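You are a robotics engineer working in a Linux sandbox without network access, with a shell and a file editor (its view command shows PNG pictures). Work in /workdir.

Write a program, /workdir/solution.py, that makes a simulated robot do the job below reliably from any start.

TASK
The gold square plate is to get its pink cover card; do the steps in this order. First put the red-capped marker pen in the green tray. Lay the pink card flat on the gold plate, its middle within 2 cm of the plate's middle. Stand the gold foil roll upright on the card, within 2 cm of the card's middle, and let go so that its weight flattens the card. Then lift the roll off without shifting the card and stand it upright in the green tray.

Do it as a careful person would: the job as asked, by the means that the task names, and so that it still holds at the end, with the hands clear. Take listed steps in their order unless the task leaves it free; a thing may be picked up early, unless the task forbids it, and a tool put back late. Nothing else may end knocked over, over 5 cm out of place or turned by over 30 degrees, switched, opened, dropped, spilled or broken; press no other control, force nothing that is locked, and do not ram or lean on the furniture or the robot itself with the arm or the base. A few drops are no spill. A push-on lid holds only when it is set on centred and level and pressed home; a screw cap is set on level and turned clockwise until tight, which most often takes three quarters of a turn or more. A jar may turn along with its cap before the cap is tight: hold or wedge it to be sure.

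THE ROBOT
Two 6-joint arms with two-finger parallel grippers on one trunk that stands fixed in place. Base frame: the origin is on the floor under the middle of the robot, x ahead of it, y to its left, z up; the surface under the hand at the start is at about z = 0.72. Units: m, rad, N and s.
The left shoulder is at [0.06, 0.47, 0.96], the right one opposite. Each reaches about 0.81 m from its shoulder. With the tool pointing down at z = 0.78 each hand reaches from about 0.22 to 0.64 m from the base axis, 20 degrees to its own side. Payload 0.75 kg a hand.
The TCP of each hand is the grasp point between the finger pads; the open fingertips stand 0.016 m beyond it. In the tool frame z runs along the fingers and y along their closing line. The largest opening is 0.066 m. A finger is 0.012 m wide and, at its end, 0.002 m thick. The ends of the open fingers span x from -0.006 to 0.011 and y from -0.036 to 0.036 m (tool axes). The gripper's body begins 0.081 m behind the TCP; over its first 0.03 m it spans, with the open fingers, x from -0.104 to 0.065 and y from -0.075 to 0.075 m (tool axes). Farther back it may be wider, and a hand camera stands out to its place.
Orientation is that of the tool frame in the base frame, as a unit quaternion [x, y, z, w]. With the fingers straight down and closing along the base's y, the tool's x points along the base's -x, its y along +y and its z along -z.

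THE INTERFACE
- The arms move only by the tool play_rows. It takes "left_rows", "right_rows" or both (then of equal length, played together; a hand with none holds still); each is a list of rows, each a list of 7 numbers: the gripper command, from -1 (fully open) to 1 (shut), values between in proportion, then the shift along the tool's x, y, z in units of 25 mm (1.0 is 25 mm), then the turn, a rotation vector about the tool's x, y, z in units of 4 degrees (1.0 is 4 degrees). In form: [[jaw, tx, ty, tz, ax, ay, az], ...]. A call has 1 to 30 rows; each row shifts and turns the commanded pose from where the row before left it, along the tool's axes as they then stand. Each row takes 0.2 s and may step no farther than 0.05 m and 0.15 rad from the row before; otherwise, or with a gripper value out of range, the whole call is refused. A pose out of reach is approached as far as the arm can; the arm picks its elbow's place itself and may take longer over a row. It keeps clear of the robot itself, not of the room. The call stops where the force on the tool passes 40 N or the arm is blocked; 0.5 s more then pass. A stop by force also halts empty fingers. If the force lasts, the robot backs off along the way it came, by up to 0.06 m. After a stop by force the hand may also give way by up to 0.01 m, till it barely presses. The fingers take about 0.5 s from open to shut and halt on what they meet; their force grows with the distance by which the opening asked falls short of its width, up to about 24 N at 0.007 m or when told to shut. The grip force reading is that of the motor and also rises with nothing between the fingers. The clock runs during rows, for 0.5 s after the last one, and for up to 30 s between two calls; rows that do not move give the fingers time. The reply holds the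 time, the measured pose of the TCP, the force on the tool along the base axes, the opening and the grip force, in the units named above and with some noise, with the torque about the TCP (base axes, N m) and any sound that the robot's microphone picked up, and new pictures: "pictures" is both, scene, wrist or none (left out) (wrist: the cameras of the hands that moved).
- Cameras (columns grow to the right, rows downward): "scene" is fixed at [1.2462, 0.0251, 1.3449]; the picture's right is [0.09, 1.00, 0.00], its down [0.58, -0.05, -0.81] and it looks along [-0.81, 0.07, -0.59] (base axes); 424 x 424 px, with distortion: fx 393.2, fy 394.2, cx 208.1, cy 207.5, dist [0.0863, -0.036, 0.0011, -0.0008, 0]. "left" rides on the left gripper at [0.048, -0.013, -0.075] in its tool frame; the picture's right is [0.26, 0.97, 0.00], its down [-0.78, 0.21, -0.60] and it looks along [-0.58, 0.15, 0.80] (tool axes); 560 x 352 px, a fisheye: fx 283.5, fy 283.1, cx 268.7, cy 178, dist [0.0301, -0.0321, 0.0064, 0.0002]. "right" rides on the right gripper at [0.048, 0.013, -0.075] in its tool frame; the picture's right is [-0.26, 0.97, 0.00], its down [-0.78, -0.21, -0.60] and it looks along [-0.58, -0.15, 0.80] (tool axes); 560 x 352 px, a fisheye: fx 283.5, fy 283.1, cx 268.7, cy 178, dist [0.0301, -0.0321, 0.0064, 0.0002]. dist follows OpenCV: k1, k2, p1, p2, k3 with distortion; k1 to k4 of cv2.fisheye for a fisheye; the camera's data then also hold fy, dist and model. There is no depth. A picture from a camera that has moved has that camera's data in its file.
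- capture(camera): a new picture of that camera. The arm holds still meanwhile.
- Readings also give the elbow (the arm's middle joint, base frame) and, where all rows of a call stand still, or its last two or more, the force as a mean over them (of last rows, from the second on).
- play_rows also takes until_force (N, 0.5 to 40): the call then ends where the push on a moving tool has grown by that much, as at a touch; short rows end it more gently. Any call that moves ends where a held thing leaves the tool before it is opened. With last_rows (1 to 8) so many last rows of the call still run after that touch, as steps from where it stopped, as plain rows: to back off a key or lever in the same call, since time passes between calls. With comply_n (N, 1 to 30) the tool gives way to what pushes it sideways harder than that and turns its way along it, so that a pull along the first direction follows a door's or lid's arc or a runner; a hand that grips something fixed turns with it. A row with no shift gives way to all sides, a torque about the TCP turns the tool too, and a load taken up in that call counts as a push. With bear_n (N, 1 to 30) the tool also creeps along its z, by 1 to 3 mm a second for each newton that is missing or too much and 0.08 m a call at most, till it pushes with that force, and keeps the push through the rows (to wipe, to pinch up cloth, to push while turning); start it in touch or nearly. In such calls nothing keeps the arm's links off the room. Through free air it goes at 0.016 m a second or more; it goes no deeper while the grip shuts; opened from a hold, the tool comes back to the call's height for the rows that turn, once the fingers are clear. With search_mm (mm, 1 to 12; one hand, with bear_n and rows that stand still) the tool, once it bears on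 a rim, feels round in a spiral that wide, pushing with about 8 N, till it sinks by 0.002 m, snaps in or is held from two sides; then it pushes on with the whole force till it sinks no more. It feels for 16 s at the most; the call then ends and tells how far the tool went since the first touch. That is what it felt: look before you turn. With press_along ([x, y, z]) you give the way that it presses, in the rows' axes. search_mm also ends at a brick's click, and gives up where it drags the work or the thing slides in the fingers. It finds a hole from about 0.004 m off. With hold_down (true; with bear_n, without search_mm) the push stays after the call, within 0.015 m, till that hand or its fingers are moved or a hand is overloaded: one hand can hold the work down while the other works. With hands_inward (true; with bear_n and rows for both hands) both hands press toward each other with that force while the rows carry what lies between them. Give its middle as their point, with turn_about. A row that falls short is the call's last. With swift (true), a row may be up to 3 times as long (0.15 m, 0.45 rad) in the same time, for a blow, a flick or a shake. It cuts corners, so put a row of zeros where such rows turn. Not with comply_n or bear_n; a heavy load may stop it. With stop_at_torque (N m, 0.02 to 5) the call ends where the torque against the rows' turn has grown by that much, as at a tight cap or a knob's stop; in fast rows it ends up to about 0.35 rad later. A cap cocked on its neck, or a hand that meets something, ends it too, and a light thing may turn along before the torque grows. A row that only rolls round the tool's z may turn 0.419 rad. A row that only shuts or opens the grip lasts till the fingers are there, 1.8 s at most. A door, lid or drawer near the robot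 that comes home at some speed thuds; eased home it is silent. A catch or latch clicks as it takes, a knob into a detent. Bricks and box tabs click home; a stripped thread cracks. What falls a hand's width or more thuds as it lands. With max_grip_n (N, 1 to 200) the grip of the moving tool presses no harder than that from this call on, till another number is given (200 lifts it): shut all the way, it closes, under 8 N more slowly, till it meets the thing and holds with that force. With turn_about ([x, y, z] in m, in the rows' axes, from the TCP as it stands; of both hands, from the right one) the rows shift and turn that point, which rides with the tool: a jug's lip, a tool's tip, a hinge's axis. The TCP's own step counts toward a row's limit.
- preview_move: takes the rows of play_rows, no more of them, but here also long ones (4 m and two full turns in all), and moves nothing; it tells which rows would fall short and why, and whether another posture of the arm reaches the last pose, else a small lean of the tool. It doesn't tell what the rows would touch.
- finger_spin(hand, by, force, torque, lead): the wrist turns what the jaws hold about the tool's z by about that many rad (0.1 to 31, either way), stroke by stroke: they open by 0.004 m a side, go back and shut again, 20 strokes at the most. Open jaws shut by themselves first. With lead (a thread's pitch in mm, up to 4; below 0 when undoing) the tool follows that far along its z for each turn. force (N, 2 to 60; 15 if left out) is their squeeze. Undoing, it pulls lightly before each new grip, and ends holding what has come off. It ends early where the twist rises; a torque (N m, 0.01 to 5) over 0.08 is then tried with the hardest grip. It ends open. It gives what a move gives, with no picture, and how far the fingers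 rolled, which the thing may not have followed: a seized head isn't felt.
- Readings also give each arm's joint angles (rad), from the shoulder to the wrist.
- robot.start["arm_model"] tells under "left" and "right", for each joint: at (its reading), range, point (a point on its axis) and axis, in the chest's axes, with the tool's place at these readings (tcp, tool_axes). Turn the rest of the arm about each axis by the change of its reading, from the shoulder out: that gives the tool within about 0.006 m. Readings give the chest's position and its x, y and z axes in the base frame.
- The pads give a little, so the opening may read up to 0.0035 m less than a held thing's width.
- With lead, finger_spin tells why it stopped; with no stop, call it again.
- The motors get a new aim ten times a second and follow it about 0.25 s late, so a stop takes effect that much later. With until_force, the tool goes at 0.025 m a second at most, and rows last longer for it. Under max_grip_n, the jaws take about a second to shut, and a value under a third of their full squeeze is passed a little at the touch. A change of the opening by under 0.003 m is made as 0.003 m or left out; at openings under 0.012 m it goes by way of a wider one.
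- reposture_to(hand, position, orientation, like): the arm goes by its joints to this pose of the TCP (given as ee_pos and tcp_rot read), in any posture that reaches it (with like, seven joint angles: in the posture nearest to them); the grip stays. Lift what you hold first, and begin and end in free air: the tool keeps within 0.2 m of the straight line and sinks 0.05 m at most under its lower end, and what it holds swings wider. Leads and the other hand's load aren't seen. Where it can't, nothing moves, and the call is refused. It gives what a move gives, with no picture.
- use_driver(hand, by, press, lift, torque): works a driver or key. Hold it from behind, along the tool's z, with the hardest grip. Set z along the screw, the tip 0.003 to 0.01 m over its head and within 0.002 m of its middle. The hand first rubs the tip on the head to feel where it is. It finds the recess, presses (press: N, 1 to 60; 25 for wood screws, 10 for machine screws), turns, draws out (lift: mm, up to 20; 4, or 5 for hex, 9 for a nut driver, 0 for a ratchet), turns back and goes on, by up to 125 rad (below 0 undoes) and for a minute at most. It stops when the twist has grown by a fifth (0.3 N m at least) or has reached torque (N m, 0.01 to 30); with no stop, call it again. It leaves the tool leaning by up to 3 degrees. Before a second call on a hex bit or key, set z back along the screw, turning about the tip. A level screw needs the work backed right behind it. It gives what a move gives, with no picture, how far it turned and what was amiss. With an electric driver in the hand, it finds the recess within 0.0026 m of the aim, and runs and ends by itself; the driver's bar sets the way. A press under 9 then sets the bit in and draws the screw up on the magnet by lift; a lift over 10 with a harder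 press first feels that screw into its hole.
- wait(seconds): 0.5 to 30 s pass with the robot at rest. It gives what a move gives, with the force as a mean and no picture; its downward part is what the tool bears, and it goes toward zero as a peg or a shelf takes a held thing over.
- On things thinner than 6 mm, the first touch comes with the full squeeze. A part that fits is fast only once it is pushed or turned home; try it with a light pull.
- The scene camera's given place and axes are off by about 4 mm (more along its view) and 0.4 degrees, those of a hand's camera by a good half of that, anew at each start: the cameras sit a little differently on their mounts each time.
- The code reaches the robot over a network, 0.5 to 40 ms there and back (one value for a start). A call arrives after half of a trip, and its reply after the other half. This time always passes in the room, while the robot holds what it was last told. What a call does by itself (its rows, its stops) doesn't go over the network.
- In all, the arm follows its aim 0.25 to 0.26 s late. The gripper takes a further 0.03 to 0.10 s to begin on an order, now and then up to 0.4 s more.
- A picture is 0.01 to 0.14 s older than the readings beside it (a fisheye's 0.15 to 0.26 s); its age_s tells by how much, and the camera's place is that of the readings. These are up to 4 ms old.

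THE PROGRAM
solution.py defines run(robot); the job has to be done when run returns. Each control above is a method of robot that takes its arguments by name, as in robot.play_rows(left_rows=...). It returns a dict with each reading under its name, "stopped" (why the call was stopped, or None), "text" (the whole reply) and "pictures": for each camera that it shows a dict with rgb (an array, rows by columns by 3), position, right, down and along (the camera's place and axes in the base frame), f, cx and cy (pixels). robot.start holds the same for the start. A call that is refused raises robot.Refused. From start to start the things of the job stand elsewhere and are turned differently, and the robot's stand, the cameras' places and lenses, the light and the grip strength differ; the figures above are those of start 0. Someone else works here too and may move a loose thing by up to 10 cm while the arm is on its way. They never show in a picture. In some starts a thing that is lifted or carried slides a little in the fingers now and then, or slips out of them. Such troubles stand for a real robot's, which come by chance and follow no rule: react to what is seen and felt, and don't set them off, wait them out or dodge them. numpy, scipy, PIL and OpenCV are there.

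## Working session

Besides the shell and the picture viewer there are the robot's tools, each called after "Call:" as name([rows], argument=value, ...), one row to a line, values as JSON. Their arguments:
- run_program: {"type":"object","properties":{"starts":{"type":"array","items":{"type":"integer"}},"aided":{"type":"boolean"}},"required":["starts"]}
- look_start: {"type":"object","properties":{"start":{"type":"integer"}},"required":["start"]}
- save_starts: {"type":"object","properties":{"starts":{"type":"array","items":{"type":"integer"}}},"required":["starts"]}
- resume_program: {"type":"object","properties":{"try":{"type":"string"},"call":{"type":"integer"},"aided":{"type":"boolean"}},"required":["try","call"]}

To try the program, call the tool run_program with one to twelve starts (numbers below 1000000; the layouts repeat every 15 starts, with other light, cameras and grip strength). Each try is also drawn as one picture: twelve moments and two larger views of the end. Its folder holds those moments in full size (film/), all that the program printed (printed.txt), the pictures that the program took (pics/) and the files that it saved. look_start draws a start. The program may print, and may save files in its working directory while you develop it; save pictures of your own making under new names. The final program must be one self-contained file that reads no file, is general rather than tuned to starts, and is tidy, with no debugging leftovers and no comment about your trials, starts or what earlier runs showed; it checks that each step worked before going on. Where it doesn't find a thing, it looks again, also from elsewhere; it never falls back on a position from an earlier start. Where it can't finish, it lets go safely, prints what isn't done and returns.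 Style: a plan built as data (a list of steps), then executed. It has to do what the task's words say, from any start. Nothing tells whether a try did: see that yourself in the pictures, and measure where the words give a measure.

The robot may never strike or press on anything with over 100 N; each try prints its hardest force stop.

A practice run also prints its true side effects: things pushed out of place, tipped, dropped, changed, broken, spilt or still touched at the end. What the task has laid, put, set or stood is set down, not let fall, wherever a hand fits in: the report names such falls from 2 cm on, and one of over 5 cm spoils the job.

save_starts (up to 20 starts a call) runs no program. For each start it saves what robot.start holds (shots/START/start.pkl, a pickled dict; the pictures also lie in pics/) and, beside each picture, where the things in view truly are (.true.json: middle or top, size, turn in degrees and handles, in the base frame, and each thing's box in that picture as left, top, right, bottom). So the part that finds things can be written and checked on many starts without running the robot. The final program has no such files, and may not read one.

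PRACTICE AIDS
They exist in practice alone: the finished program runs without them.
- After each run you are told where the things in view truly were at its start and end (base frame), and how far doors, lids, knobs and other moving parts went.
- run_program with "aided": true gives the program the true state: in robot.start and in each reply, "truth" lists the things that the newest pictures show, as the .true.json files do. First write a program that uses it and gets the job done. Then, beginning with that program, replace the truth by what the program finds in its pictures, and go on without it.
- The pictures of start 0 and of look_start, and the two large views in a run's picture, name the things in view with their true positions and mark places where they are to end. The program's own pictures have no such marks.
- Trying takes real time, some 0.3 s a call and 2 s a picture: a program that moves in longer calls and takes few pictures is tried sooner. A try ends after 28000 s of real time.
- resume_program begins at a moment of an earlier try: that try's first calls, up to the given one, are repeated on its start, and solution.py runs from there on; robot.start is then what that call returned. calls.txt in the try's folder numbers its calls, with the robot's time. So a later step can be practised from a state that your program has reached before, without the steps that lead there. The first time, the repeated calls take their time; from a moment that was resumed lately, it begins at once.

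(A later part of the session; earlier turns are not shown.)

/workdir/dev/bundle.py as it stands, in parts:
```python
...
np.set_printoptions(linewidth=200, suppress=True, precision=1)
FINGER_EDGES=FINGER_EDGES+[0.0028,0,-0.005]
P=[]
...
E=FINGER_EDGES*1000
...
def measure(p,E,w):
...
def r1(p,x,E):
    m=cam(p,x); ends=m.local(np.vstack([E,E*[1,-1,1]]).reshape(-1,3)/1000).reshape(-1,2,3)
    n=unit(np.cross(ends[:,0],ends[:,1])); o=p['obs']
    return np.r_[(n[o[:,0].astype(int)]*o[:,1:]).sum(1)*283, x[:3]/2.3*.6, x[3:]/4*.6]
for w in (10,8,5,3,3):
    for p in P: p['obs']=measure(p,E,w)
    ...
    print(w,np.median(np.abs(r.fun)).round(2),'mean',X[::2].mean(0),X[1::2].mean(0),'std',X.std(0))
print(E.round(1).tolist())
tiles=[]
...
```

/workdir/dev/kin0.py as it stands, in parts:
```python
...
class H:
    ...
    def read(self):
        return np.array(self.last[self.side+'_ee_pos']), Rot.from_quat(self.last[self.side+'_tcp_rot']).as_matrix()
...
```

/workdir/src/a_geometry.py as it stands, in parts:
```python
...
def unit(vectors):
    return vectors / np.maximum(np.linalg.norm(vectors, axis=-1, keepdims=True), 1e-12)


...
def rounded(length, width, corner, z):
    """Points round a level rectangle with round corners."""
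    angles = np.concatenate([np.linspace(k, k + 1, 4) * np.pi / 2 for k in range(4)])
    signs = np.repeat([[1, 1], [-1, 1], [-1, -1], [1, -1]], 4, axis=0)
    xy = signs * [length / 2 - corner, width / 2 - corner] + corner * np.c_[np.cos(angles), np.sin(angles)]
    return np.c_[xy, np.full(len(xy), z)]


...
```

View /workdir/pics/mount.png

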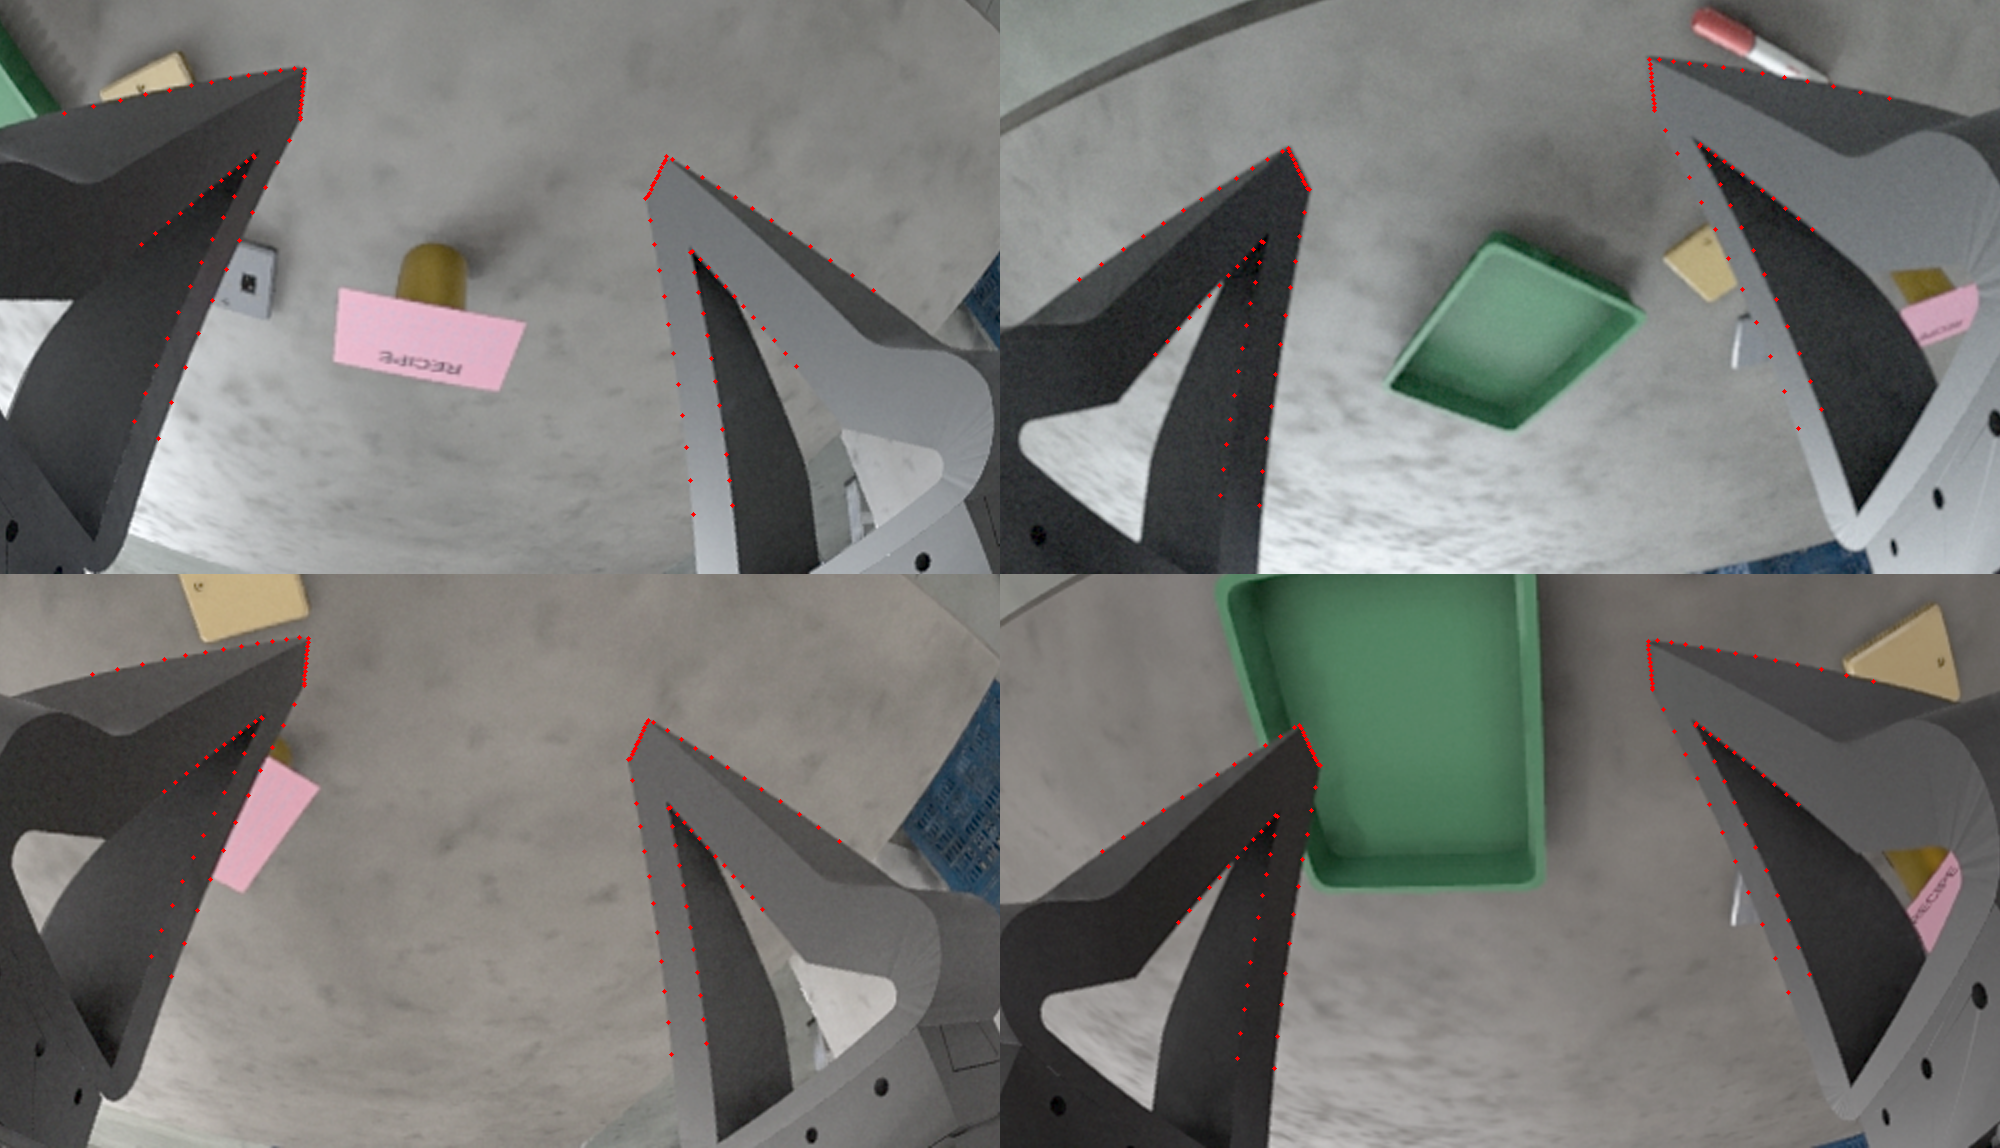

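```bash
cd /workdir && python3 - <<'EOF'
s=open('dev/bundle.py').read()
a=s.index("for w in (10,8,5,3,3):"); b=s.index("print(E.round(1).tolist())")
s=s[:a]+'''for w in (12,12,10,8,6,5,4,3,3,3):
    for p in P: p['obs']=measure(p,E,w)
    E0=E.copy(); d=unit(E0[:,1]-E0[:,0])
    for it in range(2):
        n=30+6*len(P); A=np.zeros((n,n)); g=np.zeros(n); allr=[]
        for i,p in enumerate(P):
            r=r1(p,p['x'],E); allr.append(r[:-6])
            J=np.array([(r1(p,p['x'],E+.01*e.reshape(5,2,3))-r)/.01 for e in np.eye(30)]+[(r1(p,p['x']+.01*e,E)-r)/.01 for e in np.eye(6)]).T
            W=1/(1+(r/max(0.6,w/3))**2); W[-6:]=4
            ix=np.r_[0:30,30+6*i:36+6*i]; A[np.ix_(ix,ix)]+=J.T@(J*W[:,None]); g[ix]+=J.T@(r*W)
        for k in range(5):
            for j in range(2): sl=slice(6*k+3*j,6*k+3*j+3); A[sl,sl]+=np.outer(d[k],d[k])*100+np.eye(3)*.01
        st=-np.linalg.solve(A,g); E=E+st[:30].reshape(5,2,3)
        for i,p in enumerate(P): p['x']=p['x']+st[30+6*i:36+6*i]
    X=np.array([p['x'] for p in P]); r=np.concatenate(allr)
    print(w,np.percentile(np.abs(r),[50,80,95]).round(2),'mean',X[::2].mean(0),X[1::2].mean(0),'std',X.std(0))
k=np.concatenate([p['obs'][:,0]+10*(i%2) for i,p in enumerate(P)])
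print([(int(j),int((k==j).sum()),float(np.median(r[k==j]).round(2)),float(np.median(np.abs(r[k==j])).round(2))) for j in np.unique(k)])
'''+s[b:]
open('dev/bundle.py','w').write(s)
EOF
time python3 dev/bundle.py
```

```text
[ 47.3 -13.  -73.4] [[0.2549, -0.7765, -0.5763], [0.9669, 0.2054, 0.1509], [0.0012, -0.5957, 0.8033]]
[ 48.2  12.2 -75.5] [[-0.2568, -0.7759, -0.5763], [0.9665, -0.2058, -0.1535], [0.0006, -0.5963, 0.8027]]
12 [0.5 1.3 9.1] mean [ 0.2  0.8 -0.4 -0.7 -1.4 -0.2] [-0.2 -0.7  0.4 -0.9  1.4 -0.8] std [1.7 1.9 2.  3.7 3.3 3.3]
12 [0.6 2.8 7.9] mean [ 0.4  0.6 -0.9 -1.2 -1.9 -1.7] [-0.4 -1.1  0.9 -1.7  1.9 -2.3] std [1.7 2.  2.5 5.5 3.8 4.7]
10 [0.6 2.2 6.6] mean [ 0.4  0.7 -1.1 -1.4 -1.2 -2.8] [-0.4 -1.4  1.1 -1.1  1.2 -2.5] std [1.6 1.9 2.9 5.  3.  5.1]
8 [0.5 1.4 4.9] mean [ 0.3  0.9 -1.2 -1.1 -0.3 -2.5] [-0.3 -1.5  1.2  0.7  0.3 -1.8] std [1.6 1.9 3.2 5.  2.2 5.3]
6 [0.4 1.  3.5] mean [ 0.3  0.9 -1.2 -1.3  0.1 -2.8] [-0.3 -1.5  1.2  0.6 -0.1 -1.6] std [1.6 1.8 3.1 4.7 1.7 5.2]
5 [0.4 0.9 2.5] mean [ 0.3  0.9 -1.2 -1.4  0.1 -2.6] [-0.3 -1.5  1.2  0.4 -0.1 -1.5] std [1.7 1.9 3.1 4.4 1.4 5.1]
4 [0.4 0.8 2.1] mean [ 0.3  0.9 -1.1 -1.4  0.1 -2.5] [-0.3 -1.5  1.1  0.2 -0.1 -1.7] std [1.7 1.9 3.  4.  1.3 5. ]
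3 [0.3 0.7 1.7] mean [ 0.3  0.9 -1.1 -1.3  0.1 -2.3] [-0.3 -1.5  1.1 -0.1 -0.1 -1.8] std [1.7 1.9 3.  3.5 1.2 4.9]
3 [0.3 0.7 1.7] mean [ 0.3  0.9 -1.1 -1.3  0.1 -2.2] [-0.3 -1.5  1.1 -0.1 -0.1 -1.9] std [1.7 1.9 3.  3.2 1.1 4.9]
3 [0.3 0.7 1.8] mean [ 0.3  0.9 -1.1 -1.3  0.1 -2.2] [-0.3 -1.5  1.1 -0.2 -0.1 -1.9] std [1.7 1.9 2.9 3.1 1.1 4.9]
[(0, 955, 0.24, 0.27), (1, 840, -0.03, 0.22), (2, 298, 0.02, 0.25), (3, 694, -0.32, 0.47), (4, 544, 0.25, 0.41), (5, 971, 0.01, 0.26), (6, 825, 0.06, 0.26), (7, 283, 0.02, 0.27), (8, 755, -0.03, 0.49), (9, 507, -0.0, 0.27), (10, 774, -0.03, 0.32), (11, 836, 0.09, 0.29), (12, 192, 0.0, 0.27), (13, 734, -0.01, 0.31), (14, 340, -0.01, 0.25), (15, 1005, 0.21, 0.29), (16, 810, -0.01, 0.23), (17, 300, 0.0, 0.29), (18, 620, -0.29, 0.55), (19, 532, 0.3, 0.68)]
[[[0.5, 32.7, 14.9], [-18.3, 37.7, -39.4]], [[9.5, 32.5, 16.2], [18.3, 49.3, -25.8]], [[9.5, 33.1, 14.6], [0.8, 33.0, 14.3]], [[11.0, 28.2, -7.8], [-2.5, 31.9, -45.6]], [[3.6, 34.7, -4.6], [10.3, 37.0, -34.6]]]
real	0m13.474s
user	0m17.359s
sys	0m0.671s
```

View /workdir/pics/mount.png

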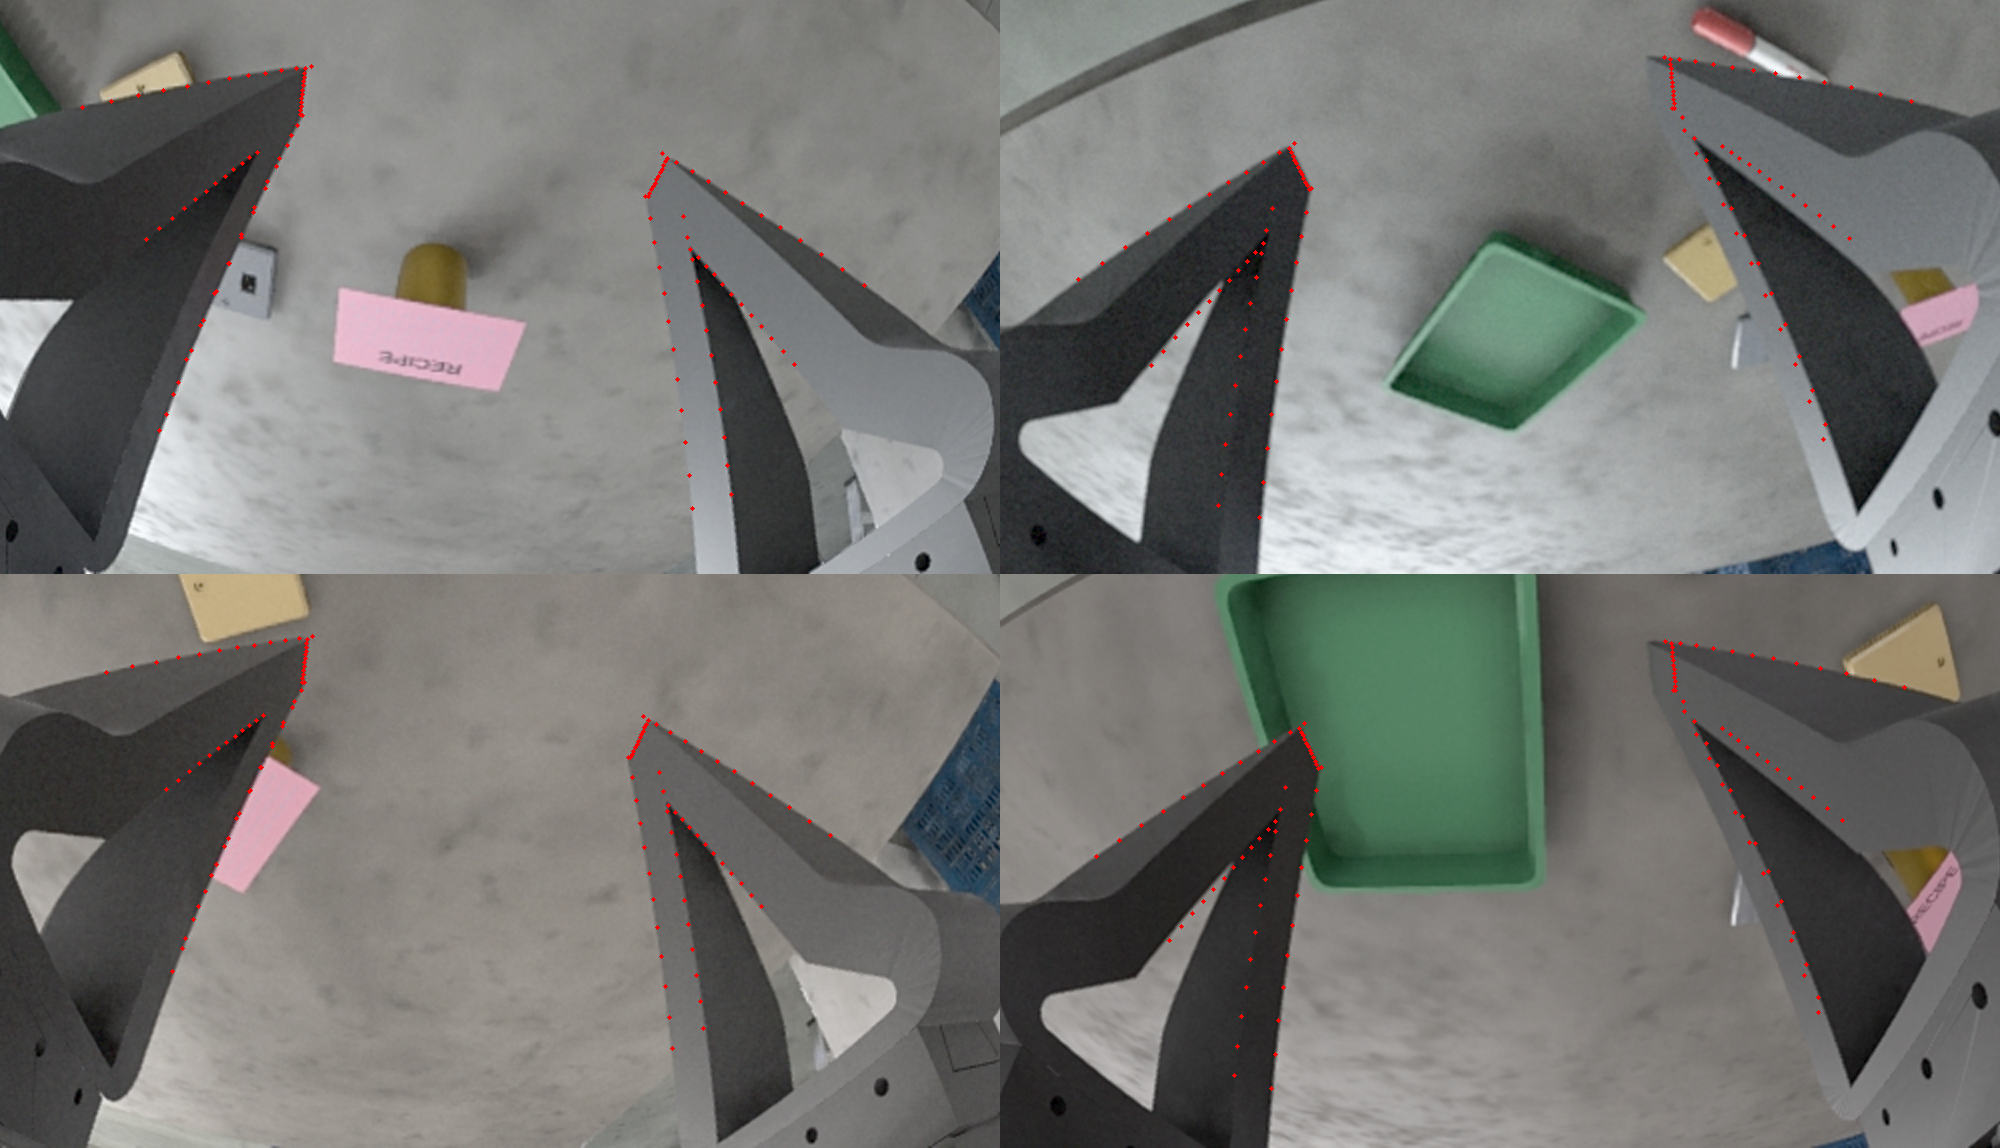

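```bash
cd /workdir && python3 - <<'EOF'
s=open('dev/bundle.py').read()
s=s.replace("FINGER_EDGES=FINGER_EDGES+[0.0028,0,-0.005]","FINGER_EDGES=np.array([[[0.1, 32.5, 15.0], [-18.6, 37.5, -39.2]], [[8.8, 34.9, 16.6], [17.8, 51.0, -25.4]], [[9.6, 32.8, 15.3], [0.9, 32.4, 14.3]], [[3.5, 34.6, -4.5], [10.1, 36.9, -34.0]]])/1000")
s=s.replace("(12,12,10,8,6,5,4,3,3,3)","(5,5,4,4,3,3,3)").replace("30+","24+").replace("36+","30+").replace("np.eye(30)","np.eye(24)").replace("0:30","0:24").replace("st[:30]","st[:24]").replace("(5,2,3)","(4,2,3)").replace("for k in range(5)","for k in range(4)")
open('dev/bundle.py','w').write(s)
EOF
time python3 dev/bundle.py
```

```text
[ 47.3 -13.  -73.4] [[0.2549, -0.7765, -0.5763], [0.9669, 0.2054, 0.1509], [0.0012, -0.5957, 0.8033]]
[ 48.2  12.2 -75.5] [[-0.2568, -0.7759, -0.5763], [0.9665, -0.2058, -0.1535], [0.0006, -0.5963, 0.8027]]
5 [0.2 0.4 0.8] mean [ 0.1  1.  -0.1 -0.6 -0.5  0.5] [-0.1 -0.3  0.1 -0.3  0.5  0.8] std [1.6 1.7 1.8 2.  1.3 2.1]
5 [0.2 0.4 0.8] mean [ 0.1  1.  -0.1 -0.7 -0.5  0.5] [-0.1 -0.3  0.1 -0.3  0.5  0.8] std [1.6 1.7 1.8 1.9 1.3 2.1]
4 [0.2 0.4 0.7] mean [ 0.   1.  -0.1 -0.7 -0.3  0.5] [-0.  -0.3  0.1 -0.4  0.3  0.7] std [1.6 1.7 1.8 1.9 1.2 2.1]
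4 [0.2 0.4 0.7] mean [ 0.   1.  -0.1 -0.7 -0.3  0.4] [-0.  -0.3  0.1 -0.4  0.3  0.7] std [1.6 1.7 1.8 1.9 1.2 2.2]
3 [0.2 0.4 0.7] mean [ 0.   1.  -0.1 -0.8 -0.2  0.4] [-0.  -0.3  0.1 -0.4  0.2  0.7] std [1.6 1.7 1.8 1.9 1.1 2.1]
3 [0.2 0.4 0.7] mean [ 0.   1.  -0.1 -0.8 -0.3  0.3] [-0.  -0.3  0.1 -0.4  0.3  0.6] std [1.6 1.7 1.8 1.9 1.1 2.2]
3 [0.2 0.4 0.7] mean [ 0.   1.  -0.1 -0.8 -0.2  0.4] [-0.  -0.3  0.1 -0.4  0.2  0.6] std [1.6 1.7 1.8 1.9 1.1 2.1]
[(0, 950, 0.01, 0.23), (1, 840, -0.05, 0.22), (2, 299, -0.01, 0.22), (3, 536, 0.11, 0.24), (4, 1015, 0.0, 0.22), (5, 833, 0.01, 0.22), (6, 300, 0.01, 0.24), (7, 547, -0.05, 0.24), (10, 945, 0.0, 0.21), (11, 836, 0.01, 0.23), (12, 275, 0.02, 0.24), (13, 597, -0.05, 0.19), (14, 999, 0.01, 0.22), (15, 813, -0.07, 0.22), (16, 300, -0.04, 0.2), (17, 568, 0.11, 0.27)]
[[[-0.2, 32.7, 15.1], [-19.3, 37.9, -38.9]], [[8.6, 35.2, 16.7], [17.3, 52.0, -25.1]], [[9.6, 32.8, 15.0], [0.8, 32.6, 14.8]], [[3.2, 35.0, -4.5], [9.8, 37.2, -34.0]]]
real	0m9.532s
user	0m12.915s
sys	0m0.612s
```

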